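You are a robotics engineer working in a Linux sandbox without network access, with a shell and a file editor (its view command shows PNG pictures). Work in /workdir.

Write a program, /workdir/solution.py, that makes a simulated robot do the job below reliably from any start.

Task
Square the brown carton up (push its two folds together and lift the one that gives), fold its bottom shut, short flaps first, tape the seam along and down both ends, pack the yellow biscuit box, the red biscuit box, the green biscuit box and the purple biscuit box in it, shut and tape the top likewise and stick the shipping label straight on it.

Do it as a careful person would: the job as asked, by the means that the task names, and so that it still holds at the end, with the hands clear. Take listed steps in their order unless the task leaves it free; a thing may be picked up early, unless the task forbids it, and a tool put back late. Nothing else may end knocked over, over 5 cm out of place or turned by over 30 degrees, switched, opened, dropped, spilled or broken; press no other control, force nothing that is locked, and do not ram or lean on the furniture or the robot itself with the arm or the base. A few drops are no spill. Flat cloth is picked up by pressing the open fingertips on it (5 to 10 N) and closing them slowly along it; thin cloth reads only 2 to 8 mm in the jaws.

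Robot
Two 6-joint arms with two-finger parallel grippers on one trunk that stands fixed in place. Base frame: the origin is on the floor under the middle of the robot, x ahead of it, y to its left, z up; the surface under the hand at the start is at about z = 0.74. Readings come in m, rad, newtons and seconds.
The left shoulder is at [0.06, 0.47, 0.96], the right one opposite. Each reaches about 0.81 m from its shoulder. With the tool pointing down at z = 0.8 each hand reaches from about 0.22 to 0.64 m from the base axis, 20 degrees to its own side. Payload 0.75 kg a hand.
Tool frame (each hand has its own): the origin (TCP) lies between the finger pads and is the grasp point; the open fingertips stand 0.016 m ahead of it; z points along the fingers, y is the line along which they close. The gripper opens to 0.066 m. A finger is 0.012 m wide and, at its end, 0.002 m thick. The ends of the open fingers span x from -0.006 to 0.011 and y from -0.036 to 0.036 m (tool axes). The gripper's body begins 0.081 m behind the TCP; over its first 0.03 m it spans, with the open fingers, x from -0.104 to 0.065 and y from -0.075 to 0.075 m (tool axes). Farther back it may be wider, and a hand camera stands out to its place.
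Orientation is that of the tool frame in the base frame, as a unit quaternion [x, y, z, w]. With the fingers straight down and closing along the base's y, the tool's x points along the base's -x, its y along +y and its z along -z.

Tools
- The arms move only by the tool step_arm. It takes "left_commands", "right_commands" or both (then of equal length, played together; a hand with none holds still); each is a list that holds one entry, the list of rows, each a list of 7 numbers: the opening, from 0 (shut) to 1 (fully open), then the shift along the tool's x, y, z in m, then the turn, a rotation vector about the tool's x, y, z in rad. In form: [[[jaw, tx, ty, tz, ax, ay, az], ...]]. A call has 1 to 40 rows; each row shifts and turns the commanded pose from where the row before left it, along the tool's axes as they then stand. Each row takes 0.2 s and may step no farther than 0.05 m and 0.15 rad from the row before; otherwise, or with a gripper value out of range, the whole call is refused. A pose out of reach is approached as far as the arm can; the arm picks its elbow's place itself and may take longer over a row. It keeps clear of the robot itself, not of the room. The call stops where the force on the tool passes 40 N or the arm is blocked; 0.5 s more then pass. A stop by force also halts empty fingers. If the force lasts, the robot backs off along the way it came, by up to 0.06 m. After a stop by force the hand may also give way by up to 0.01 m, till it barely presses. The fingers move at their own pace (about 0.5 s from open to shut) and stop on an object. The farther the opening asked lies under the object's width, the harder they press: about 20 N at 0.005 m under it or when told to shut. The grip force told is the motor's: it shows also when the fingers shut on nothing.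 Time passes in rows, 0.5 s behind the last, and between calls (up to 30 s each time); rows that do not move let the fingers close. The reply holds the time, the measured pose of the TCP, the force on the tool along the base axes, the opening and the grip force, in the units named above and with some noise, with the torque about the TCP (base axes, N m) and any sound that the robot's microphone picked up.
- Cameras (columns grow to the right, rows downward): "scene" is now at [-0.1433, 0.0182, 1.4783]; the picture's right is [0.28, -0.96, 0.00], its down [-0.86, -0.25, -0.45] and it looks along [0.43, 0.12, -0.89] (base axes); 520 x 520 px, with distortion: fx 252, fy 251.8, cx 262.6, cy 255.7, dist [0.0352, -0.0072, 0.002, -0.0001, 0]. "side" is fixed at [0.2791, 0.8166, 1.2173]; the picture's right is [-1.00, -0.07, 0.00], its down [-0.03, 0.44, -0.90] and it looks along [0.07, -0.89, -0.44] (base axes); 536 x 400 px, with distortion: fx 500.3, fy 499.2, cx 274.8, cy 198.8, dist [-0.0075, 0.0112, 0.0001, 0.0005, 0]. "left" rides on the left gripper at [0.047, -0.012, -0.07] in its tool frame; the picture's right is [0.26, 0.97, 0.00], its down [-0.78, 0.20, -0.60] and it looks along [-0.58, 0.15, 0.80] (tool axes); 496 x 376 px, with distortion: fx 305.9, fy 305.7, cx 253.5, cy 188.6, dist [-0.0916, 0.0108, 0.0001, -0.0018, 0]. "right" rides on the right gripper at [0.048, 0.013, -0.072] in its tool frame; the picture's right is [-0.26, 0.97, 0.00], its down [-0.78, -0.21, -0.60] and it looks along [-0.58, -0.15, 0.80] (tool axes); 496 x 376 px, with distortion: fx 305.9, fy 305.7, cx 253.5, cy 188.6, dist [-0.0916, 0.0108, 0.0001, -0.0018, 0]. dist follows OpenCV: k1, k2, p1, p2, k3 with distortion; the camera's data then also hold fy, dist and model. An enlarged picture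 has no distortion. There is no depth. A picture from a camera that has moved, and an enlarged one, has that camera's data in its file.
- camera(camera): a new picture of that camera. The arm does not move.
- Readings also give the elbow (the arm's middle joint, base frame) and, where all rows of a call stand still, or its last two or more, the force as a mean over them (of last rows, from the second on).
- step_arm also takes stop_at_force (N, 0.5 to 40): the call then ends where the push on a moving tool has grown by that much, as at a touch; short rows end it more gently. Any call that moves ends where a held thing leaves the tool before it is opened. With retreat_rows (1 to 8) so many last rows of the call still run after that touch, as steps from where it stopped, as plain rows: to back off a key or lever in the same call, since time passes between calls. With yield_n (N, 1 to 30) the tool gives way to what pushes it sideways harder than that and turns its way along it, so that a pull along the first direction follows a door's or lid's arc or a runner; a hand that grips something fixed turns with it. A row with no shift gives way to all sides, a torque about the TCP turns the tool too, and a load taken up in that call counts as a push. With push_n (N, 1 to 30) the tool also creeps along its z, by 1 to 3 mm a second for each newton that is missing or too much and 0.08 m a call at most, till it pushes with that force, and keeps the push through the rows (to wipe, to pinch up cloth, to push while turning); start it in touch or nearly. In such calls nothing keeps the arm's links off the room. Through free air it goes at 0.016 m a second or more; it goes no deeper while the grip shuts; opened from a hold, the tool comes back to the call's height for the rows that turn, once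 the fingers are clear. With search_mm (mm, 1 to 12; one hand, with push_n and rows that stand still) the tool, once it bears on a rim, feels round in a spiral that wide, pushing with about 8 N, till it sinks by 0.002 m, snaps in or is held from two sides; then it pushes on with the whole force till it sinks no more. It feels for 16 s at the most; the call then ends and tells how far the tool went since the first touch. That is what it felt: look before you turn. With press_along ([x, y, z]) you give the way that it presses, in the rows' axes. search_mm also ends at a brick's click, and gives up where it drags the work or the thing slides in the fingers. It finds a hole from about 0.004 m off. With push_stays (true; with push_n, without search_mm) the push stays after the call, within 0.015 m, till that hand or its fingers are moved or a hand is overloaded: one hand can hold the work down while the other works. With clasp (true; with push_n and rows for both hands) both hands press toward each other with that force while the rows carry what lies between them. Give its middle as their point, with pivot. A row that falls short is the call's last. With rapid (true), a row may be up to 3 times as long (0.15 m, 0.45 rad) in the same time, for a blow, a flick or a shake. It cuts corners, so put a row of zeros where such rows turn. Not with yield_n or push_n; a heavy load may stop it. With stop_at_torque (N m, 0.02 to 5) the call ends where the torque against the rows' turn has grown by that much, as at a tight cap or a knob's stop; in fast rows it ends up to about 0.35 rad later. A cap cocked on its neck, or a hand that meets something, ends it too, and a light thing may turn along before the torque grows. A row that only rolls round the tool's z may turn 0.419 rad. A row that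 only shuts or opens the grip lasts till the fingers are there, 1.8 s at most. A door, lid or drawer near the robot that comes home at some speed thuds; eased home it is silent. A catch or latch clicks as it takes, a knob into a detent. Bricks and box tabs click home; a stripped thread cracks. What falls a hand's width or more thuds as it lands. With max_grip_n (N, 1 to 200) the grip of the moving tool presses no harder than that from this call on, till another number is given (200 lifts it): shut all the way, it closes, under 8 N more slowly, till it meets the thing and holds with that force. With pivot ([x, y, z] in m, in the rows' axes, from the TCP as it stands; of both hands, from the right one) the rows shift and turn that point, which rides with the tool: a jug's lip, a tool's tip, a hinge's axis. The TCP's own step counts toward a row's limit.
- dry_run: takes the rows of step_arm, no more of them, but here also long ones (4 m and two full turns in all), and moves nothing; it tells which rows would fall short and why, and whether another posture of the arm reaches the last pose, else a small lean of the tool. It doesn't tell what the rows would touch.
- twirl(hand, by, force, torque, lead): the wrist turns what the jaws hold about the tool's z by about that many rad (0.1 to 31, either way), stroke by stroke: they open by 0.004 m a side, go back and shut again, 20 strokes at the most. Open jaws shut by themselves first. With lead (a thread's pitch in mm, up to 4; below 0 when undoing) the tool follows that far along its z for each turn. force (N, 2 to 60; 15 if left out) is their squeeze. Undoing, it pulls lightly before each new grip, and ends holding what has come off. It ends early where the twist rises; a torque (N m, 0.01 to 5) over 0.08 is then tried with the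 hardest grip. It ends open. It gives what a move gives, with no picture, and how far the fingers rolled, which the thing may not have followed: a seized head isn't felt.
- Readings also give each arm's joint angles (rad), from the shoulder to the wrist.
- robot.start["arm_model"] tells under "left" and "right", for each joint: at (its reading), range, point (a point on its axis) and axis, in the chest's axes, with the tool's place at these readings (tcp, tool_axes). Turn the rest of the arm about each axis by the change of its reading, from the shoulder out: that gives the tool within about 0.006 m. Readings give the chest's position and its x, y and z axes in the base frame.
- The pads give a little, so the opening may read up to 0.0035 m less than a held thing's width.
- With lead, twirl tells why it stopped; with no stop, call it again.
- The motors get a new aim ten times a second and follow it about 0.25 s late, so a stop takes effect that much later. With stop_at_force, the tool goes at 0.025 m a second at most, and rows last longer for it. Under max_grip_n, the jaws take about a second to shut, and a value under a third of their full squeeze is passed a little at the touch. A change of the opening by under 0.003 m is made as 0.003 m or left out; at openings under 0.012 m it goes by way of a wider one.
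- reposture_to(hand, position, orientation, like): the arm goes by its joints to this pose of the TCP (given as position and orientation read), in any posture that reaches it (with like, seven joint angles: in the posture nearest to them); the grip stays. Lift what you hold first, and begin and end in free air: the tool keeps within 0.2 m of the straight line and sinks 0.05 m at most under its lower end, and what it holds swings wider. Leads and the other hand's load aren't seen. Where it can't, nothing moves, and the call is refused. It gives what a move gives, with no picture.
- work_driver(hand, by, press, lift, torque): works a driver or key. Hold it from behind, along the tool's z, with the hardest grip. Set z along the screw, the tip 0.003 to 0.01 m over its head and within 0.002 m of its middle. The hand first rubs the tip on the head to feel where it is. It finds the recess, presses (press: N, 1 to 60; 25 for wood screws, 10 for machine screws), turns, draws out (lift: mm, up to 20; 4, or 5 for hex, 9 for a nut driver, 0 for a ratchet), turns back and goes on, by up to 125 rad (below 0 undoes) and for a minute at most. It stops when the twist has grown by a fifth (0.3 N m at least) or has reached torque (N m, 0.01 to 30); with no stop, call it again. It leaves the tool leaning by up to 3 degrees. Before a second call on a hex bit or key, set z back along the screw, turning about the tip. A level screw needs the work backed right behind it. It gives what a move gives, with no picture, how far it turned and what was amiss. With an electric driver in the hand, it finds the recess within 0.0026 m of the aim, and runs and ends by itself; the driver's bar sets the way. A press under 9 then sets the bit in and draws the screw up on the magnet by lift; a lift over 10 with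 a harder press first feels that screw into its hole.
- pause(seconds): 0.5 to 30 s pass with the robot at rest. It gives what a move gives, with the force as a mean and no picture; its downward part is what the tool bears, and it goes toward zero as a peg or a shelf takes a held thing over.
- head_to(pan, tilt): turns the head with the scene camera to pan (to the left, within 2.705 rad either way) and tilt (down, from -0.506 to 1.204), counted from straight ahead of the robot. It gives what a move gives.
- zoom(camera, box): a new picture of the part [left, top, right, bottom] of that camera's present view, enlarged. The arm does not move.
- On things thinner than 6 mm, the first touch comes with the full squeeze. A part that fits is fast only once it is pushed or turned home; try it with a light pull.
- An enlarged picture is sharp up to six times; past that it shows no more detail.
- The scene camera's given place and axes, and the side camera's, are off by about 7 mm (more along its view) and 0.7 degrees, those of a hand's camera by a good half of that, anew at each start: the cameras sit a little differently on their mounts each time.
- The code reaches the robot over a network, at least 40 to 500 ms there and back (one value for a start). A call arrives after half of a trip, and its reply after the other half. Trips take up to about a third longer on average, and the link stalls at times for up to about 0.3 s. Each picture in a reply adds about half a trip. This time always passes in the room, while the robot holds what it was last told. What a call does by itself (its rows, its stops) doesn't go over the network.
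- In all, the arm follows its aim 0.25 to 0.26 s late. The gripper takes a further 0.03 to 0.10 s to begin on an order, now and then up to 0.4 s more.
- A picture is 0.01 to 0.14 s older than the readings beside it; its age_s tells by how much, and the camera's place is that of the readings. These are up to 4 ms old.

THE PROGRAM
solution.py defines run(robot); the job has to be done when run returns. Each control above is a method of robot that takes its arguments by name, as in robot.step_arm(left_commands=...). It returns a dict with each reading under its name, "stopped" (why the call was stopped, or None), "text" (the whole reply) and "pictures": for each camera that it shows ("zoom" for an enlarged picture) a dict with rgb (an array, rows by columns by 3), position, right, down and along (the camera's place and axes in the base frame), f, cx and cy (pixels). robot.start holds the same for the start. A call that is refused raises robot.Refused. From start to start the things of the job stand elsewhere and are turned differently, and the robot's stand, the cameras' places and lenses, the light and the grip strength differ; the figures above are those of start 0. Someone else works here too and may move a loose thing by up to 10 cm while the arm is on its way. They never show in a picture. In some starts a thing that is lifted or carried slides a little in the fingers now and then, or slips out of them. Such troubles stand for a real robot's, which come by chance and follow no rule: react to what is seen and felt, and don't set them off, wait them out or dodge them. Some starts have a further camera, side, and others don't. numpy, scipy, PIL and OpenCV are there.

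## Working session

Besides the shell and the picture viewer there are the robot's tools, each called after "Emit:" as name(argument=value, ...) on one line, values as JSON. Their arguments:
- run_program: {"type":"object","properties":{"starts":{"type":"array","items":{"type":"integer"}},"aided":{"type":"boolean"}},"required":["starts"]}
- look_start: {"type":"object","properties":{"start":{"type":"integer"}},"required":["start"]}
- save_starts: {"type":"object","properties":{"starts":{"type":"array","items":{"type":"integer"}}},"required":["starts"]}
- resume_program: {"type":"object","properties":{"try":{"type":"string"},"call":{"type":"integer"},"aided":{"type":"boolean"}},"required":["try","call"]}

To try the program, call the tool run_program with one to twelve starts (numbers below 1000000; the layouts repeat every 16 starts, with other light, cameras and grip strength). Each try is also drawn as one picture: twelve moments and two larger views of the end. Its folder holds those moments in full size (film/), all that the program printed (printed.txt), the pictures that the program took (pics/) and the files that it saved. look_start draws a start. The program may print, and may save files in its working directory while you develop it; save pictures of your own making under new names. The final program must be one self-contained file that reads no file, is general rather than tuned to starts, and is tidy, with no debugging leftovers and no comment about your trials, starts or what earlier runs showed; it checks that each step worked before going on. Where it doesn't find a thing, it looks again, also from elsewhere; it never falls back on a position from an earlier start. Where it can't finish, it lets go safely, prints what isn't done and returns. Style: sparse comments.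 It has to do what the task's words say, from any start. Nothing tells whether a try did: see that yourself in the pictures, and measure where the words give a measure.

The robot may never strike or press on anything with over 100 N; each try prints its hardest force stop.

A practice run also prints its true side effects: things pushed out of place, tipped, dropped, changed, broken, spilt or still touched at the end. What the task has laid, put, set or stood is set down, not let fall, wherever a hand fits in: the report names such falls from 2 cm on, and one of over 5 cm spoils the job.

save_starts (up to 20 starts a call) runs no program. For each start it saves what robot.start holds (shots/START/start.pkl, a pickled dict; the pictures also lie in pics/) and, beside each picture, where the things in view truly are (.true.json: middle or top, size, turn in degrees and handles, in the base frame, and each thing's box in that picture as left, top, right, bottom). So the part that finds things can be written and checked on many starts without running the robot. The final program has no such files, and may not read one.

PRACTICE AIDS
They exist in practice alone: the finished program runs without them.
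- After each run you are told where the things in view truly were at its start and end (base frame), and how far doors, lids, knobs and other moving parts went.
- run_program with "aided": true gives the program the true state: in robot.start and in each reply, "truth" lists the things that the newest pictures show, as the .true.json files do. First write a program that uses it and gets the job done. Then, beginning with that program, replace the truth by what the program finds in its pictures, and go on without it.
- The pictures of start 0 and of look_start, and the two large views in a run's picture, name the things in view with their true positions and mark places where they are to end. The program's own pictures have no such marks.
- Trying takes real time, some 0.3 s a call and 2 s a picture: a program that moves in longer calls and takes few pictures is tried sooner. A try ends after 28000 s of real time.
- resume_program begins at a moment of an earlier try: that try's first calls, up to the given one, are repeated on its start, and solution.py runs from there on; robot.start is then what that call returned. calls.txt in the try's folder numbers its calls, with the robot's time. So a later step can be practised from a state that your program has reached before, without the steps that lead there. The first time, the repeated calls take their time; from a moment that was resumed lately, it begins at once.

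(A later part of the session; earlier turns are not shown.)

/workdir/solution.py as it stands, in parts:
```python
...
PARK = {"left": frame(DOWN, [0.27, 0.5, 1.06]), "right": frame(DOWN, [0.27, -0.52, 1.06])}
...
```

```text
truly, at the end (base frame, m): brown carton middle [0.436, 0.005, 0.787], turned -62.0 degrees; yellow biscuit box middle [0.363, 0.041, 0.764], turned 29.0 degrees; brown carton inside top [0.375, -0.028, 0.748], turned -62.0 degrees; red biscuit box middle [0.39, -0.015, 0.76], turned 26.0 degrees; green biscuit box middle [0.418, -0.075, 0.764], turned 22.0 degrees; purple biscuit box middle [0.394, -0.018, 0.793], turned -152.0 degrees; shipping label middle [0.353, -0.043, 0.835], turned -151.0 degrees; tiffin handle middle [0.32, 0.545, 0.769], turned -90.0 degrees; black thumb nut middle [0.25, 0.513, 0.749], turned -90.0 degrees; cashew cookie middle [0.283, 0.403, 0.759], turned -90.0 degrees; baked pineapple tart middle [0.341, 0.403, 0.759], turned 51.0 degrees; baked pineapple tart middle [0.283, 0.345, 0.759], turned 4.0 degrees; chocolate tart middle [0.399, 0.403, 0.759], turned 4.0 degrees; red tape gun middle [0.386, -0.39, 0.769], turned -1.0 degrees; chocolate tart middle [0.341, 0.345, 0.759], turned -43.0 degrees; tiffin carrier base middle [0.44, 0.55, 0.803], turned -90.0 degrees
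truly, parts that move: brown carton back top flap turns from 90 (shut) to 0 (open) degrees: 0 at the start, -0.2 to 90.5 on the way, 90.3 at the end; brown carton back wall turns from 90 (shut) to 0 (open) degrees: 178 at the start, 45 to 178 on the way, 89.7 at the end; brown carton back bottom flap turns from 90 (shut) to 0 (open) degrees: 0 at the start, -2.2 to 90.4 on the way, 90 at the end; brown carton front top flap turns from 90 (shut) to 0 (open) degrees: 0 at the start, -73.4 to 90.5 on the way, 89.9 at the end; brown carton left wall turns from 90 (shut) to 0 (open) degrees: 2 at the start, 2 to 135 on the way, 90.3 at the end; brown carton left top flap turns from 90 (shut) to 0 (open) degrees: 0 at the start, -0.3 to 134.6 on the way, 90 at the end; brown carton left bottom flap turns from 90 (shut) to 0 (open) degrees: 0 at the start, -0.5 to 141.7 on the way, 89.7 at the end; brown carton front bottom flap turns from 90 (shut) to 0 (open) degrees: 0 at the start, -0.7 to 90.4 on the way, 90 at the end
Done.

start 89: the program ran to its end; ended at 1578 s after 767 calls; force stops 0; side effects: none; picture: runs/123_start89/film.png
truly, at the start (base frame, m): brown carton middle [0.333, -0.03, 0.742], turned -92.0 degrees; yellow biscuit box middle [0.448, 0.117, 0.756], turned -18.0 degrees; brown carton inside top [0.294, -0.028, 0.811], turned -92.0 degrees; red biscuit box middle [0.585, 0.002, 0.756], turned 97.0 degrees; green biscuit box middle [0.578, -0.109, 0.756], turned 19.0 degrees; purple biscuit box middle [0.591, -0.203, 0.756], turned -3.0 degrees; shipping label middle [0.541, 0.221, 0.815], turned -87.0 degrees; cashew cookie middle [0.391, 0.337, 0.759], turned 4.0 degrees; chocolate tart middle [0.333, 0.337,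 0.759], turned -90.0 degrees; cashew cookie middle [0.449, 0.337, 0.759], turned 51.0 degrees; label feeder middle [0.579, 0.223, 0.777], turned -87.0 degrees; baked pineapple tart middle [0.507, 0.337, 0.759], turned -43.0 degrees; chocolate tart middle [0.391, 0.395, 0.759], turned -43.0 degrees; baked pineapple tart middle [0.333, 0.395, 0.759], turned 4.0 degrees; chocolate tart middle [0.449, 0.395, 0.759], turned 51.0 degrees; brown carton left wall middle [0.334, 0.003, 0.748], turned to 2.0 degrees (shut 90.0, open 0.0)
truly, at the end (base frame, m): brown carton middle [0.436, 0.001, 0.787], turned -62.0 degrees; yellow biscuit box middle [0.361, 0.046, 0.764], turned -152.0 degrees; brown carton inside top [0.375, -0.032, 0.748], turned -62.0 degrees; red biscuit box middle [0.391, -0.015, 0.762], turned -153.0 degrees; green biscuit box middle [0.423, -0.083, 0.764], turned 24.0 degrees; purple biscuit box middle [0.399, -0.026, 0.794], turned 27.0 degrees; shipping label middle [0.341, -0.046, 0.835], turned -152.0 degrees; cashew cookie middle [0.333, 0.453, 0.759], turned -90.0 degrees; tiffin handle middle [0.37, 0.595, 0.769], turned -90.0 degrees; black thumb nut middle [0.3, 0.563, 0.749], turned -90.0 degrees; baked pineapple tart middle [0.333, 0.395, 0.759], turned 4.0 degrees; baked pineapple tart middle [0.391, 0.453, 0.759], turned 51.0 degrees; chocolate tart middle [0.391, 0.395, 0.759], turned -43.0 degrees; chocolate tart middle [0.333, 0.337, 0.759], turned -90.0 degrees; chocolate tart middle [0.449, 0.453, 0.759], turned 4.0 degrees; cashew cookie middle [0.391, 0.337, 0.759], turned 4.0 degrees
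truly, parts that move: brown carton left wall turns from 90 (shut) to 0 (open) degrees: 2 at the start, 2 to 135 on the way, 90.2 at the end; brown carton left top flap turns from 90 (shut) to 0 (open) degrees: 0 at the start, -1.8 to 134.6 on the way, 90 at the end; brown carton front top flap turns from 90 (shut) to 0 (open) degrees: 0 at the start, -73.9 to 90.4 on the way, 90 at the end; brown carton left bottom flap turns from 90 (shut) to 0 (open) degrees: 0 at the start, -0.2 to 142.8 on the way, 89.7 at the end; brown carton front bottom flap turns from 90 (shut) to 0 (open) degrees: 0 at the start, -0.4 to 90.5 on the way, 90 at the end; brown carton back wall turns from 90 (shut) to 0 (open) degrees: 178 at the start, 45 to 178 on the way, 89.8 at the end; brown carton back top flap turns from 90 (shut) to 0 (open) degrees: 0 at the start, -0.5 to 90.4 on the way, 90.3 at the end; brown carton back bottom flap turns from 90 (shut) to 0 (open) degrees: 0 at the start, -0.1 to 90.5 on the way, 90 at the end
Done.

start 90: the program ran to its end; ended at 1611 s after 838 calls; force stops 0; side effects: none; picture: runs/123_start90/film.png
truly, at the start (base frame, m): brown carton middle [0.335, -0.001, 0.742], turned -83.0 degrees; yellow biscuit box middle [0.562, 0.095, 0.756], turned 179.0 degrees; brown carton inside top [0.295, -0.006, 0.811], turned -83.0 degrees; red biscuit box middle [0.645, 0.204, 0.756], turned 90.0 degrees; green biscuit box middle [0.542, -0.033, 0.756], turned 79.0 degrees; purple biscuit box middle [0.574, -0.139, 0.756], turned 2.0 degrees; shipping label middle [0.47, 0.246, 0.815], turned -92.0 degrees; label feeder middle [0.508, 0.245, 0.777], turned -92.0 degrees; brown carton left top flap middle [0.407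, 0.04, 0.748], turned to 0.0 degrees (shut 90.0, open 0.0); brown carton left wall middle [0.331, 0.031, 0.748], turned to 2.0 degrees (shut 90.0, open 0.0); brown carton front top flap middle [0.414, 0.008, 0.742], turned to 0.0 degrees (shut 90.0, open 0.0); brown carton left bottom flap middle [0.255, 0.023, 0.748], turned to 0.0 degrees (shut 90.0, open 0.0); cashew cookie middle [0.391, 0.387, 0.759], turned 4.0 degrees; chocolate tart middle [0.333, 0.387, 0.759], turned -90.0 degrees; cashew cookie middle [0.449, 0.387, 0.759], turned 51.0 degrees; brown carton front bottom flap middle [0.255, -0.01, 0.742], turned to 0.0 degrees (shut 90.0, open 0.0)
truly, at the end (base frame, m): brown carton middle [0.428, 0.009, 0.787], turned -61.0 degrees; yellow biscuit box middle [0.349, 0.044, 0.764], turned -152.0 degrees; brown carton inside top [0.367, -0.025, 0.748], turned -61.0 degrees; red biscuit box middle [0.384, -0.013, 0.76], turned -160.0 degrees; green biscuit box middle [0.415, -0.072, 0.764], turned 22.0 degrees; purple biscuit box middle [0.381, -0.022, 0.793], turned 29.0 degrees; shipping label middle [0.338, -0.04, 0.835], turned -150.0 degrees; cashew cookie middle [0.333, 0.503, 0.759], turned -90.0 degrees; baked pineapple tart middle [0.333, 0.445, 0.759], turned 4.0 degrees; baked pineapple tart middle [0.391, 0.503, 0.759], turned 51.0 degrees; chocolate tart middle [0.333, 0.387, 0.759], turned -90.0 degrees; chocolate tart middle [0.391, 0.445, 0.759], turned -43.0 degrees; black thumb nut middle [0.3, 0.613, 0.749], turned -90.0 degrees; tiffin handle middle [0.37, 0.645, 0.769], turned -90.0 degrees; cashew cookie middle [0.391, 0.387, 0.759], turned 4.0 degrees; chocolate tart middle [0.449, 0.503, 0.759], turned 4.0 degrees
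truly, parts that move: brown carton left top flap turns from 90 (shut) to 0 (open) degrees: 0 at the start, -1.6 to 134.6 on the way, 89.9 at the end; brown carton left wall turns from 90 (shut) to 0 (open) degrees: 2 at the start, 2 to 135 on the way, 90.4 at the end; brown carton front top flap turns from 90 (shut) to 0 (open) degrees: 0 at the start, -74.8 to 90.4 on the way, 89.7 at the end; brown carton left bottom flap turns from 90 (shut) to 0 (open) degrees: 0 at the start, -1.8 to 141.7 on the way, 89.7 at the end; brown carton front bottom flap turns from 90 (shut) to 0 (open) degrees: 0 at the start, -0.7 to 90.5 on the way, 90 at the end; brown carton back bottom flap turns from 90 (shut) to 0 (open) degrees: 0 at the start, 0 to 90.5 on the way, 90 at the end; brown carton back wall turns from 90 (shut) to 0 (open) degrees: 178 at the start, 45 to 178 on the way, 89.6 at the end; brown carton back top flap turns from 90 (shut) to 0 (open) degrees: 0 at the start, -0.4 to 90.4 on the way, 90.3 at the end
Done.

start 91: the program ran to its end; ended at 1521 s after 769 calls; force stops 0; side effects: none; picture: runs/123_start91/film.png
truly, at the start (base frame, m): brown carton middle [0.316, -0.116, 0.742], turned -103.0 degrees; yellow biscuit box middle [0.323, 0.062, 0.756], turned -27.0 degrees; brown carton inside top [0.278, -0.107, 0.811], turned -103.0 degrees; red biscuit box middle [0.526, -0.102, 0.756], turned -23.0 degrees; green biscuit box middle [0.531, -0.201, 0.756], turned -23.0 degrees; purple biscuit box middle [0.451, -0.306, 0.756], turned 47.0 degrees; shipping label middle [0.483, 0.1, 0.815], turned -83.0 degrees; cashew cookie middle [0.341, 0.237, 0.759], turned 4.0 degrees; chocolate tart middle [0.283, 0.237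, 0.759], turned -90.0 degrees; cashew cookie middle [0.399, 0.237, 0.759], turned 51.0 degrees; label feeder middle [0.521, 0.105, 0.777], turned -83.0 degrees; brown carton back top flap middle [0.363, -0.266, 0.75], turned to 0.0 degrees (shut 90.0, open 0.0); baked pineapple tart middle [0.457, 0.237, 0.759], turned -43.0 degrees; brown carton back wall middle [0.285, -0.247, 0.75], turned to 178.0 degrees (shut 90.0, open 0.0); brown carton left wall middle [0.324, -0.084, 0.748], turned to 2.0 degrees (shut 90.0, open 0.0); brown carton left bottom flap middle [0.249, -0.067, 0.748], turned to 0.0 degrees (shut 90.0, open 0.0)
truly, at the end (base frame, m): brown carton middle [0.432, 0.002, 0.787], turned -62.0 degrees; yellow biscuit box middle [0.353, 0.034, 0.764], turned -150.0 degrees; brown carton inside top [0.371, -0.031, 0.748], turned -62.0 degrees; red biscuit box middle [0.385, -0.019, 0.76], turned 29.0 degrees; green biscuit box middle [0.416, -0.077, 0.764], turned -158.0 degrees; purple biscuit box middle [0.385, -0.024, 0.793], turned 28.0 degrees; shipping label middle [0.398, -0.014, 0.835], turned -153.0 degrees; tiffin handle middle [0.32, 0.495, 0.769], turned -90.0 degrees; black thumb nut middle [0.25, 0.463, 0.749], turned -90.0 degrees; red tape gun middle [0.353, -0.443, 0.769], turned -15.0 degrees; cashew cookie middle [0.283, 0.353, 0.759], turned -90.0 degrees; baked pineapple tart middle [0.341, 0.353, 0.759], turned 51.0 degrees; yellow tiffin tier middle [0.295, 0.65, 0.755], turned 0.0 degrees; tiffin carrier base middle [0.44, 0.5, 0.803], turned -90.0 degrees; chocolate tart middle [0.399, 0.353, 0.759], turned 4.0 degrees; baked pineapple tart middle [0.283, 0.295, 0.759], turned 4.0 degrees
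truly, parts that move: brown carton back top flap turns from 90 (shut) to 0 (open) degrees: 0 at the start, 0 to 90.4 on the way, 90.1 at the end; brown carton back wall turns from 90 (shut) to 0 (open) degrees: 178 at the start, 45 to 178 on the way, 89.5 at the end; brown carton left wall turns from 90 (shut) to 0 (open) degrees: 2 at the start, 2 to 135.1 on the way, 90.5 at the end; brown carton left bottom flap turns from 90 (shut) to 0 (open) degrees: 0 at the start, -0.6 to 141.9 on the way, 89.7 at the end; brown carton front top flap turns from 90 (shut) to 0 (open) degrees: 0 at the start, -74.6 to 90.4 on the way, 90.2 at the end; brown carton left top flap turns from 90 (shut) to 0 (open) degrees: 0 at the start, -0.8 to 134.6 on the way, 89.8 at the end; brown carton back bottom flap turns from 90 (shut) to 0 (open) degrees: 0 at the start, -0.5 to 90.4 on the way, 90 at the end; brown carton front bottom flap turns from 90 (shut) to 0 (open) degrees: 0 at the start, -0.2 to 90.4 on the way, 90 at the end
Done.

start 93: the program ran to its end; ended at 1442 s after 777 calls; force stops 0; side effects: none; picture: runs/123_start93/film.png
truly, at the start (base frame, m): brown carton middle [0.386, -0.029, 0.742], turned -95.0 degrees; yellow biscuit box middle [0.396, 0.131, 0.756], turned -12.0 degrees; brown carton inside top [0.347, -0.025, 0.811], turned -95.0 degrees; red biscuit box middle [0.569, -0.089, 0.756], turned -87.0 degrees; green biscuit box middle [0.568, -0.182, 0.756], turned -11.0 degrees; purple biscuit box middle [0.569, -0.263, 0.756], turned -7.0 degrees; shipping label middle [0.52, 0.156, 0.815], turned -126.0 degrees; red tape gun middle [0.434, -0.377, 0.769], turned 0.0 degrees; brown carton back wall middle [0.375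, -0.163, 0.75], turned to 178.0 degrees (shut 90.0, open 0.0); brown carton back top flap middle [0.455, -0.17, 0.75], turned to 0.0 degrees (shut 90.0, open 0.0); brown carton back bottom flap middle [0.296, -0.157, 0.75], turned to 0.0 degrees (shut 90.0, open 0.0); brown carton left bottom flap middle [0.313, 0.01, 0.748], turned to 0.0 degrees (shut 90.0, open 0.0); brown carton front bottom flap middle [0.306, -0.022, 0.742], turned to 0.0 degrees (shut 90.0, open 0.0); brown carton left wall middle [0.389, 0.004, 0.748], turned to 2.0 degrees (shut 90.0, open 0.0); brown carton front top flap middle [0.466, -0.035, 0.742], turned to 0.0 degrees (shut 90.0, open 0.0); chocolate tart middle [0.333, 0.287, 0.759], turned -90.0 degrees
truly, at the end (base frame, m): brown carton middle [0.432, 0.002, 0.787], turned -62.0 degrees; yellow biscuit box middle [0.359, 0.037, 0.764], turned -153.0 degrees; brown carton inside top [0.371, -0.031, 0.748], turned -62.0 degrees; red biscuit box middle [0.388, -0.021, 0.76], turned -152.0 degrees; green biscuit box middle [0.419, -0.078, 0.764], turned 20.0 degrees; purple biscuit box middle [0.389, -0.024, 0.793], turned 27.0 degrees; shipping label middle [0.34, -0.045, 0.835], turned -151.0 degrees; tiffin handle middle [0.37, 0.545, 0.769], turned -90.0 degrees; black thumb nut middle [0.3, 0.513, 0.749], turned -90.0 degrees; cashew cookie middle [0.333, 0.403, 0.759], turned -90.0 degrees; baked pineapple tart middle [0.391, 0.403, 0.759], turned 51.0 degrees; baked pineapple tart middle [0.333, 0.345, 0.759], turned 4.0 degrees; chocolate tart middle [0.391, 0.345, 0.759], turned -43.0 degrees; chocolate tart middle [0.449, 0.403, 0.759], turned 4.0 degrees; red tape gun middle [0.432, -0.377, 0.769], turned -6.0 degrees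; chocolate tart middle [0.333, 0.287, 0.759], turned -90.0 degrees
truly, parts that move: brown carton back wall turns from 90 (shut) to 0 (open) degrees: 178 at the start, 45 to 178 on the way, 90 at the end; brown carton back top flap turns from 90 (shut) to 0 (open) degrees: 0 at the start, -0.6 to 90.4 on the way, 90.3 at the end; brown carton back bottom flap turns from 90 (shut) to 0 (open) degrees: 0 at the start, -0.6 to 90.4 on the way, 90 at the end; brown carton left bottom flap turns from 90 (shut) to 0 (open) degrees: 0 at the start, 0 to 142.7 on the way, 89.7 at the end; brown carton front bottom flap turns from 90 (shut) to 0 (open) degrees: 0 at the start, -1.3 to 90.4 on the way, 90 at the end; brown carton left wall turns from 90 (shut) to 0 (open) degrees: 2 at the start, 2 to 135 on the way, 90 at the end; brown carton front top flap turns from 90 (shut) to 0 (open) degrees: 0 at the start, -73.9 to 90.4 on the way, 90 at the end; brown carton left top flap turns from 90 (shut) to 0 (open) degrees: 0 at the start, -1.8 to 134.6 on the way, 90 at the end
Done.

start 94: the program ran to its end; ended at 1523 s after 814 calls; force stops 0; side effects: none; picture: runs/123_start94/film.png
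truly, at the start (base frame, m): yellow biscuit box middle [0.601, 0.156, 0.756], turned -3.0 degrees; brown carton inside top [0.312, 0.117, 0.811], turned -85.0 degrees; red biscuit box middle [0.565, 0.079, 0.756], turned -1.0 degrees; green biscuit box middle [0.576, -0.008, 0.756], turned 27.0 degrees; purple biscuit box middle [0.583, -0.091, 0.756], turned -177.0 degrees; shipping label middle [0.535, 0.295, 0.815], turned -99.0 degrees; label feeder middle [0.572, 0.29, 0.777], turned -99.0 degrees; brown carton left top flap middle [0.424, 0.161, 0.748], turned to 0.0 degrees (shut 90.0, open 0.0); brown carton back wall middle [0.364, -0.013, 0.75], turned to 178.0 degrees (shut 90.0, open 0.0); brown carton right wall middle [0.367, -0.046, 0.744], turned to 2.0 degrees (shut 90.0, open 0.0); cashew cookie middle [0.449, 0.437, 0.759], turned 51.0 degrees; brown carton back bottom flap middle [0.284, -0.021, 0.75], turned to 0.0 degrees (shut 90.0, open 0.0); brown carton right bottom flap middle [0.291, -0.053, 0.744], turned to -0.0 degrees (shut 90.0, open 0.0); cashew cookie middle [0.391, 0.437, 0.759], turned 4.0 degrees; brown carton left wall middle [0.349, 0.153, 0.748], turned to 2.0 degrees (shut 90.0, open 0.0); baked pineapple tart middle [0.507, 0.437, 0.759], turned -43.0 degrees
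truly, at the end (base frame, m): brown carton middle [0.43, 0.005, 0.787], turned -62.0 degrees; yellow biscuit box middle [0.357, 0.037, 0.764], turned 30.0 degrees; brown carton inside top [0.37, -0.028, 0.748], turned -62.0 degrees; red biscuit box middle [0.384, -0.014, 0.76], turned 29.0 degrees; green biscuit box middle [0.415, -0.073, 0.764], turned 26.0 degrees; purple biscuit box middle [0.385, -0.019, 0.793], turned -152.0 degrees; shipping label middle [0.34, -0.046, 0.835], turned -151.0 degrees; baked pineapple tart middle [0.333, 0.495, 0.759], turned 4.0 degrees; chocolate tart middle [0.333, 0.437, 0.759], turned -90.0 degrees; cashew cookie middle [0.333, 0.553, 0.759], turned -90.0 degrees; chocolate tart middle [0.391, 0.495, 0.759], turned -43.0 degrees; cashew cookie middle [0.391, 0.437, 0.759], turned 4.0 degrees; baked pineapple tart middle [0.391, 0.553, 0.759], turned 51.0 degrees; tart board middle [0.42, 0.495, 0.744], turned -90.0 degrees; chocolate tart middle [0.449, 0.495, 0.759], turned 51.0 degrees; black thumb nut middle [0.3, 0.663, 0.749], turned -90.0 degrees
truly, parts that move: brown carton left top flap turns from 90 (shut) to 0 (open) degrees: 0 at the start, -0.3 to 134.5 on the way, 90 at the end; brown carton back wall turns from 90 (shut) to 0 (open) degrees: 178 at the start, 45 to 178 on the way, 89.9 at the end; brown carton right wall turns from 90 (shut) to 0 (open) degrees: 2 at the start, 2 to 135 on the way, 90.1 at the end; brown carton back bottom flap turns from 90 (shut) to 0 (open) degrees: 0 at the start, -0.2 to 90.5 on the way, 90 at the end; brown carton right bottom flap turns from 90 (shut) to 0 (open) degrees: -0 at the start, -0.3 to 140.5 on the way, 89.7 at the end; brown carton left wall turns from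 90 (shut) to 0 (open) degrees: 2 at the start, 2 to 135 on the way, 90.1 at the end; brown carton back top flap turns from 90 (shut) to 0 (open) degrees: 0 at the start, 0 to 90.4 on the way, 90.3 at the end; brown carton front top flap turns from 90 (shut) to 0 (open) degrees: 0 at the start, -73.7 to 90.4 on the way, 90 at the end
While squaring the carton: the carton did not open.
Done.

start 95: the program ran to its end; ended at 1791 s after 820 calls; force stops 0; side effects: none; picture: runs/123_start95/film.png
truly, at the start (base frame, m): brown carton middle [0.287, 0.097, 0.742], turned -64.0 degrees; yellow biscuit box middle [0.284, 0.282, 0.756], turned -77.0 degrees; brown carton inside top [0.251, 0.08, 0.811], turned -64.0 degrees; red biscuit box middle [0.523, 0.06, 0.756], turned 114.0 degrees; green biscuit box middle [0.538, -0.086, 0.756], turned 123.0 degrees; purple biscuit box middle [0.477, 0.183, 0.756], turned 13.0 degrees; shipping label middle [0.493, 0.319, 0.815], turned -92.0 degrees; brown carton back wall middle [0.345, -0.024, 0.75], turned to 178.0 degrees (shut 90.0, open 0.0); brown carton back top flap middle [0.417, 0.01, 0.75], turned to 0.0 degrees (shut 90.0, open 0.0); brown carton back bottom flap middle [0.273, -0.059, 0.75], turned to 0.0 degrees (shut 90.0, open 0.0); brown carton front top flap middle [0.359, 0.132, 0.742], turned to 0.0 degrees (shut 90.0, open 0.0); brown carton front bottom flap middle [0.215, 0.063, 0.742], turned to 0.0 degrees (shut 90.0, open 0.0); brown carton left wall middle [0.273, 0.127, 0.748], turned to 2.0 degrees (shut 90.0, open 0.0); red tape gun middle [0.375, -0.229, 0.769], turned 1.0 degrees; brown carton left top flap middle [0.341, 0.16, 0.748], turned to 0.0 degrees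 (shut 90.0, open 0.0); brown carton left bottom flap middle [0.204, 0.094, 0.748], turned to 0.0 degrees (shut 90.0, open 0.0)
truly, at the end (base frame, m): brown carton middle [0.432, 0.0, 0.787], turned -62.0 degrees; yellow biscuit box middle [0.358, 0.037, 0.764], turned -151.0 degrees; brown carton inside top [0.372, -0.033, 0.748], turned -62.0 degrees; red biscuit box middle [0.385, -0.016, 0.76], turned -152.0 degrees; green biscuit box middle [0.423, -0.075, 0.764], turned 23.0 degrees; purple biscuit box middle [0.388, -0.021, 0.793], turned 28.0 degrees; shipping label middle [0.342, -0.047, 0.835], turned -151.0 degrees; baked pineapple tart middle [0.283, 0.495, 0.759], turned 4.0 degrees; cashew cookie middle [0.283, 0.553, 0.759], turned -90.0 degrees; chocolate tart middle [0.283, 0.437, 0.759], turned -90.0 degrees; chocolate tart middle [0.341, 0.495, 0.759], turned -43.0 degrees; baked pineapple tart middle [0.341, 0.553, 0.759], turned 51.0 degrees; cashew cookie middle [0.341, 0.437, 0.759], turned 4.0 degrees; chocolate tart middle [0.399, 0.495, 0.759], turned 51.0 degrees; tart board middle [0.37, 0.495, 0.744], turned -90.0 degrees; chocolate tart middle [0.399, 0.553, 0.759], turned 4.0 degrees
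truly, parts that move: brown carton back wall turns from 90 (shut) to 0 (open) degrees: 178 at the start, 45 to 178 on the way, 89.9 at the end; brown carton back top flap turns from 90 (shut) to 0 (open) degrees: 0 at the start, 0 to 90.4 on the way, 90.4 at the end; brown carton back bottom flap turns from 90 (shut) to 0 (open) degrees: 0 at the start, -0.3 to 90.5 on the way, 90 at the end; brown carton front top flap turns from 90 (shut) to 0 (open) degrees: 0 at the start, -75.5 to 90.4 on the way, 90 at the end; brown carton front bottom flap turns from 90 (shut) to 0 (open) degrees: 0 at the start, -0.9 to 90.5 on the way, 90 at the end; brown carton left wall turns from 90 (shut) to 0 (open) degrees: 2 at the start, 2 to 135 on the way, 90.1 at the end; brown carton left top flap turns from 90 (shut) to 0 (open) degrees: 0 at the start, -0.2 to 134.6 on the way, 90 at the end; brown carton left bottom flap turns from 90 (shut) to 0 (open) degrees: 0 at the start, 0 to 142.5 on the way, 89.7 at the end
While packing the boxes: the yellow box has been moved.
While packing the boxes: the right arm did not get to [ 0.27 -0.52  1.06].
Done.
```

```bash
cd /workdir && cmp solution.py tmp/final_123.py
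for s in 80 83 84; do echo "== $s"; awk '$1>=120 && $1<=420 {printf "%s:%s(%.1f) ", $1,substr($4,1,1),$2-t} {t=$2}' runs/123_start$s/calls.txt | cut -c1-$([ $s = 80 ] && echo 3000 || echo 1100); echo; done; grep -v "step_arm$\|zoom$\|pause$\|camera$" runs/123_start83/calls.txt | head
```

```text
== 80
120:z(14.0) 121:s(4.9) 122:s(4.6) 123:z(0.0) 124:s(1.7) 125:s(1.0) 126:c(0.1) 127:s(1.7) 128:s(1.6) 129:s(2.0) 130:s(1.6) 131:s(1.0) 132:s(2.4) 133:s(1.0) 134:s(2.0) 135:s(4.8) 136:z(0.1) 137:z(0.6) 138:s(4.3) 139:s(4.0) 140:z(0.1) 141:s(1.7) 142:s(1.0) 143:s(1.0) 144:c(0.0) 145:s(1.7) 146:s(1.2) 147:s(2.0) 148:s(3.2) 149:s(1.0) 150:s(2.3) 151:s(1.4) 152:s(2.0) 153:s(3.4) 154:z(0.1) 155:z(0.6) 156:z(1.9) 157:s(5.3) 158:s(4.0) 159:s(1.1) 160:c(0.1) 161:s(4.1) 162:p(3.1) 163:z(3.8) 164:s(2.4) 165:s(4.2) 166:s(4.3) 167:s(1.6) 168:s(0.9) 169:z(0.1) 170:s(1.7) 171:s(0.9) 172:s(1.0) 173:s(1.0) 174:s(1.0) 175:s(1.2) 176:s(4.4) 177:s(1.0) 178:s(1.0) 179:s(1.0) 180:s(1.0) 181:s(0.9) 182:s(3.5) 183:s(5.2) 184:z(0.0) 185:z(0.4) 186:z(0.2) 187:z(0.3) 188:z(0.2) 189:z(0.2) 190:z(0.3) 191:s(1.9) 192:s(4.7) 193:s(4.0) 194:s(2.0) 195:s(1.0) 196:z(0.0) 197:s(2.1) 198:s(1.0) 199:s(1.0) 200:s(1.0) 201:s(1.0) 202:s(1.0) 203:s(0.9) 204:s(1.6) 205:s(1.0) 206:s(1.0) 207:s(1.0) 208:s(1.0) 209:s(0.8) 210:s(1.5) 211:s(1.0) 212:s(1.0) 213:s(1.3) 214:s(2.0) 215:s(1.1) 216:s(3.0) 217:s(1.6) 218:s(1.6) 219:s(1.4) 220:s(0.9) 221:s(2.2) 222:s(1.1) 223:s(2.9) 224:s(4.4) 225:s(4.5) 226:s(1.1) 227:s(1.4) 228:s(1.2) 229:s(1.6) 230:s(1.4) 231:s(1.6) 232:s(1.4) 233:s(1.5) 234:s(1.4) 235:z(0.1) 236:z(0.2) 237:z(0.2) 238:z(0.2) 239:z(0.2) 240:z(0.2) 241:p(1.3) 242:z(6.9) 243:s(1.9) 244:s(3.1) 245:s(5.2) 246:s(1.6) 247:s(1.0) 248:s(1.0) 249:s(0.9) 250:z(0.1) 251:s(1.6) 252:s(1.0) 253:s(1.0) 254:s(1.0) 255:s(1.0)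 256:s(0.9) 257:s(1.2) 258:s(1.6) 259:s(1.2) 260:s(1.0) 261:s(1.0) 262:s(1.0) 263:s(0.9) 264:s(3.3) 265:s(5.1) 266:z(0.1) 267:z(0.3) 268:z(0.2) 269:z(0.2) 270:z(0.3) 271:z(0.2) 272:z(0.2) 273:s(1.6) 274:s(4.7) 275:s(4.0) 276:s(2.0) 277:s(0.9) 278:s(1.0) 279:z(0.1) 280:s(1.8) 281:s(1.1) 282:s(1.0) 283:s(1.0) 284:s(1.0) 285:s(1.0) 286:s(1.0) 287:s(0.9) 288:s(1.0) 289:s(1.8) 290:s(1.0) 291:s(1.0) 292:s(0.9) 293:s(1.4) 294:s(1.1) 295:s(1.8) 296:s(1.2) 297:s(1.7) 298:s(1.5) 299:s(1.6) 300:s(1.3) 301:s(4.0) 302:s(4.0) 303:z(0.1) 304:z(0.2) 305:z(0.2) 306:z(0.2) 307:z(0.2) 308:z(0.2) 309:p(1.3) 310:z(2.9) 311:s(2.1) 312:s(4.8) 313:s(4.2) 314:s(2.0) 315:s(0.9) 316:s(1.0) 317:s(1.0) 318:z(0.1) 319:s(1.8) 320:s(1.0) 321:s(1.0) 322:s(1.0) 323:s(1.0) 324:s(1.0) 325:s(0.9) 326:s(1.0) 327:s(1.0) 328:s(1.8) 329:s(1.0) 330:s(1.0) 331:s(1.0) 332:s(1.1) 333:s(1.2) 334:s(1.8) 335:s(1.2) 336:s(1.5) 337:s(1.4) 338:s(1.6) 339:s(1.4) 340:s(4.1) 341:s(3.9) 342:z(0.1) 343:z(0.2) 344:z(0.2) 345:z(0.2) 346:z(0.2) 347:z(0.2) 348:z(2.5) 349:s(1.8) 350:s(4.7) 351:s(4.0) 352:s(2.0) 353:s(0.9) 354:s(1.0) 355:z(0.1) 356:s(1.9) 357:s(0.9) 358:s(1.1) 359:s(1.0) 360:s(1.0) 361:s(1.0) 362:s(1.6) 363:s(0.9) 364:s(1.0) 365:s(1.0) 366:s(1.2) 367:s(1.3) 368:s(1.4) 369:s(1.1) 370:s(1.6) 371:s(1.4) 372:s(1.6) 373:s(1.4) 374:s(4.1) 375:s(4.0) 376:z(0.0) 377:z(0.2) 378:z(0.2) 379:z(0.2) 380:z(0.3) 381:z(0.2) 382:p(1.2) 383:z(2.7) 384:s(2.8) 385:s(4.2) 386:s(4.0) 387:s(2.0) 388:s(1.0) 389:s(1.0) 390:z(0.1) 391:s(2.0) 392:s(1

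== 83
120:s(2.5) 121:s(4.0) 122:s(2.9) 123:s(2.0) 124:s(1.0) 125:s(0.9) 126:s(1.0) 127:z(0.1) 128:s(1.9) 129:s(1.0) 130:s(1.0) 131:s(1.0) 132:s(0.9) 133:s(1.0) 134:s(1.0) 135:s(1.6) 136:s(0.9) 137:s(1.0) 138:s(1.0) 139:s(1.0) 140:s(1.2) 141:s(1.5) 142:s(1.2) 143:s(1.7) 144:s(1.4) 145:s(1.6) 146:s(1.4) 147:s(3.6) 148:s(3.0) 149:z(0.1) 150:z(0.1) 151:z(0.2) 152:z(0.2) 153:z(0.2) 154:z(0.2) 155:p(1.3) 156:z(3.7) 157:s(1.9) 158:s(4.0) 159:s(2.9) 160:s(2.0) 161:s(1.0) 162:s(1.0) 163:s(1.0) 164:z(0.0) 165:s(1.9) 166:s(1.0) 167:s(1.0) 168:s(1.0) 169:s(0.9) 170:s(1.0) 171:s(1.0) 172:s(1.0) 173:s(1.8) 174:s(0.9) 175:s(1.1) 176:s(1.0) 177:s(1.0) 178:s(0.7) 179:s(1.4) 180:s(1.0) 181:s(1.0) 182:s(1.2) 183:s(1.2) 184:s(1.2) 185:s(1.1) 186:s(1.2) 187:s(1.2) 188:s(1.4) 189:s(1.4) 190:p(6.5) 191:s(1.8) 192:s(1.4) 193:s(1.2) 194:s(2.6) 195:s(1.2) 196:s(4.5) 197:s(3.0) 198:z(0.1) 199:z(0.5) 200:z(0.2) 201:z(0.2) 202:z(0.1) 203:z(0.2) 204:z(0.2) 205:p(1.2) 206:z(0.2) 207:s(1.4) 208:s(5.2) 209:s(3.5) 210:z(0.1) 211:s(1.7) 212:s(0.9) 213:s(1.0) 214:s(1.0) 215:s(1.6) 216:s(1.5) 217:s(5.2) 218:s(1.2) 219:s(2.2) 

== 84
120:s(1.8) 121:s(4.8) 122:s(3.8) 123:s(1.6) 124:s(0.9) 125:s(1.0) 126:z(0.1) 127:s(1.5) 128:s(1.0) 129:s(1.0) 130:s(0.9) 131:s(1.0) 132:s(1.0) 133:s(0.9) 134:s(1.2) 135:s(2.4) 136:s(1.2) 137:s(1.1) 138:s(1.0) 139:s(1.2) 140:s(1.0) 141:s(4.5) 142:s(3.6) 143:z(0.0) 144:z(0.6) 145:z(0.1) 146:z(0.2) 147:z(0.2) 148:z(0.2) 149:z(0.2) 150:p(1.2) 151:s(2.0) 152:s(3.9) 153:s(2.7) 154:s(2.0) 155:s(1.0) 156:s(0.9) 157:z(0.1) 158:s(1.9) 159:s(1.0) 160:s(0.9) 161:s(1.0) 162:s(1.0) 163:s(1.0) 164:s(1.5) 165:s(1.0) 166:s(1.0) 167:s(1.1) 168:s(1.2) 169:s(1.8) 170:s(1.2) 171:s(1.5) 172:s(1.5) 173:s(1.6) 174:s(1.4) 175:s(3.5) 176:s(2.6) 177:z(0.0) 178:z(0.2) 179:z(0.2) 180:z(0.2) 181:z(0.2) 182:z(0.1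) 183:z(3.1) 184:s(2.1) 185:s(3.6) 186:s(2.8) 187:s(2.0) 188:s(1.0) 189:s(0.9) 190:z(0.1) 191:s(2.0) 192:s(1.0) 193:s(1.0) 194:s(0.9) 195:s(1.0) 196:s(1.0) 197:s(1.0) 198:s(1.7) 199:s(1.0) 200:s(1.0) 201:s(0.9) 202:s(1.0) 203:s(0.8) 204:s(1.4) 205:s(1.0) 206:s(0.9) 207:s(1.2) 208:s(1.4) 209:s(1.2) 210:s(1.1) 211:s(1.2) 212:s(1.2) 213:s(1.3) 214:s(1.7) 215:p(6.5) 216:s(1.9) 217:s(1.4) 218:s(1.2) 219:s(2.3) 

4 9.2 s head_to
```

```bash
cd /workdir && sed -n '/    def pick(self/,/    def put_in(self/p' src/job.py; sed -n '/    def slide(self/,/^    def [a-z_]*(self, C, x/p' src/job.py | head -30; sed -n '/    def confirm(self/,/^$/p;/    def biscuit(self/,/^    def gun/p' src/sight.py | head -60; awk '$1>=575 {printf "%s:%s(%.0f) ", $1,substr($4,1,1),$2-t} {t=$2}' runs/123_start84/calls.txt
```

```text
    def pick(self, name, hand, grip):
        rig, box = self.rig, self.rig.room[name]
        way = descent(box.T @ grip)
        self.rig.park(OTHER[hand])
        rig.go(hand, jaw=1.0)
        rig.enter(hand, way)
        self.sight.confirm(name, 0.012)
        rig.place(**{hand: way[1]}, speed=0.1)
        box = self.sight.between_fingers(hand, box)
        way = descent(box.T @ grip)
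        del rig.room[name], self.sight.seen[name]
        rig.go(hand, way[1:], speed=0.05, rest=1)
        rig.go(hand, jaw=0, rest=1)
        self.note(f"gripped {name}")
        rig.check_grip(hand, f"{name} box", 2 * box.half[1] - 0.006, 2 * box.half[1] + 0.004)
        rig.load[hand], self.taken_at = [Block(hold(grip), 2 * box.half, name)], box.T @ inv(hold(grip))
        rig.go(hand, way[::-1], speed=0.1)

    def put_down(self, hand, T):
        """Set the held box down with the hand at T."""
        rig, (box,) = self.rig, self.rig.load[hand]
        way = descent(shifted(T, 0.002 * Z))
        rig.enter(hand, way)
        rig.settle(hand, within=0.002)
        rig.check_grip(hand, f"{box.colour} box", 0.025, 0.055)
        rig.go(hand, way, speed=0.08, rest=1)
        rig.go(hand, jaw=1.0, rest=1)
        rig.load[hand] = []
        rig.go(hand, way[::-1], speed=0.1)

    def put_in(self, hand, C, ys, floor, lean):
    def slide(self, C, goal):
        """Clasp the end walls between the open fingertips and slide the carton to goal."""
        def clasp(s, share, back=0.0, up=0.0):
            return blend(C, goal, share) @ tip_at([0.018, s * (LONG + 0.002 + back), up - 0.016], upright(inward(s, 9)))

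        self.jaws(0.9, rest=0)
        self.enter_both(clasp, (0, 0.03, 0.08), (0, 0.02), 0, 0.5, 1, (1, 0.03, 0.06))
        self.sight.confirm("carton")
        self.both(clasp, (0, 0.02), speed=0.1, rest=1)
        self.rig.settle(*HANDS, within=0.002)
        self.both(clasp, 0, speed=0.04, push=squeeze(C, 10), rest=1)
        for share in (0.5, 1):
            self.rig.fits(body(blend(C, goal, share)))
        self.both(clasp, 0.25, 0.5, 0.75, 1, speed=0.08, spin=0.3, push=squeeze(goal, 10), rest=1)
        self.both(clasp, (1, 0.02), speed=0.05, push=squeeze(goal, 0))
        self.both(clasp, (1, 0.04, 0.03))

    def lay_down(self, C, x, pitch, spare):
    def confirm(self, name, within=0.006):
        """Fail if a thing is plainly no longer where it was seen."""
        off, share, shown = self.match(name, self.seen[name], 0.005)
        if shown and (share < 0.3 or off > within):
            raise Failed(f"the {name} has been moved")

    def biscuit(self, name, floor=TABLE):
        """A biscuit box as a block, whichever face it rests on."""
        def model(x, y, yaw, face):
            size = BOX[[[0, 1, 2], [0, 2, 1], [1, 2, 0]][round(face)]]
            return [Block(flat(x, y, floor + size[2] / 2, yaw), size, name)]

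        def elsewhere(view):
            places = self.spots(name, view, [name], floor + 0.02, (0.085, 0.055), range(0, 180, 15))
            return [(x, y, yaw + more, face) for x, y, yaw in places for more in (0, -30, 30, 90) for face in range(3)]

        def faces(x):
            return [(*x[:2], x[2] + more, face) for face in range(3) for more in (0, 90)]

        self.find(name, model, self.last.get(name), (0.008, 0.008, 12, 0.001), 0.11, elsewhere, variants=faces)
        self.rig.room[name] = self.seen[name][0]
        return self.seen[name][0]

    def gun(self):
    def confirm(self, name, within=0):
        pass
575:s(1) 576:s(1) 577:z(0) 578:z(0) 579:z(0) 580:z(0) 581:z(1) 582:s(7) 583:s(1) 584:s(1) 585:s(2) 586:s(1) 587:s(2) 588:s(1) 589:s(2) 590:s(1) 591:z(0) 592:z(0) 593:z(0) 594:z(1) 595:z(1) 596:p(2) 597:s(5) 598:s(1) 599:s(1) 600:s(2) 601:s(1) 602:s(2) 603:s(1) 604:s(2) 605:s(1) 606:z(0) 607:z(0) 608:z(0) 609:z(1) 610:z(1) 611:s(6) 612:s(1) 613:s(1) 614:s(2) 615:s(1) 616:s(2) 617:s(1) 618:s(2) 619:s(1) 
```

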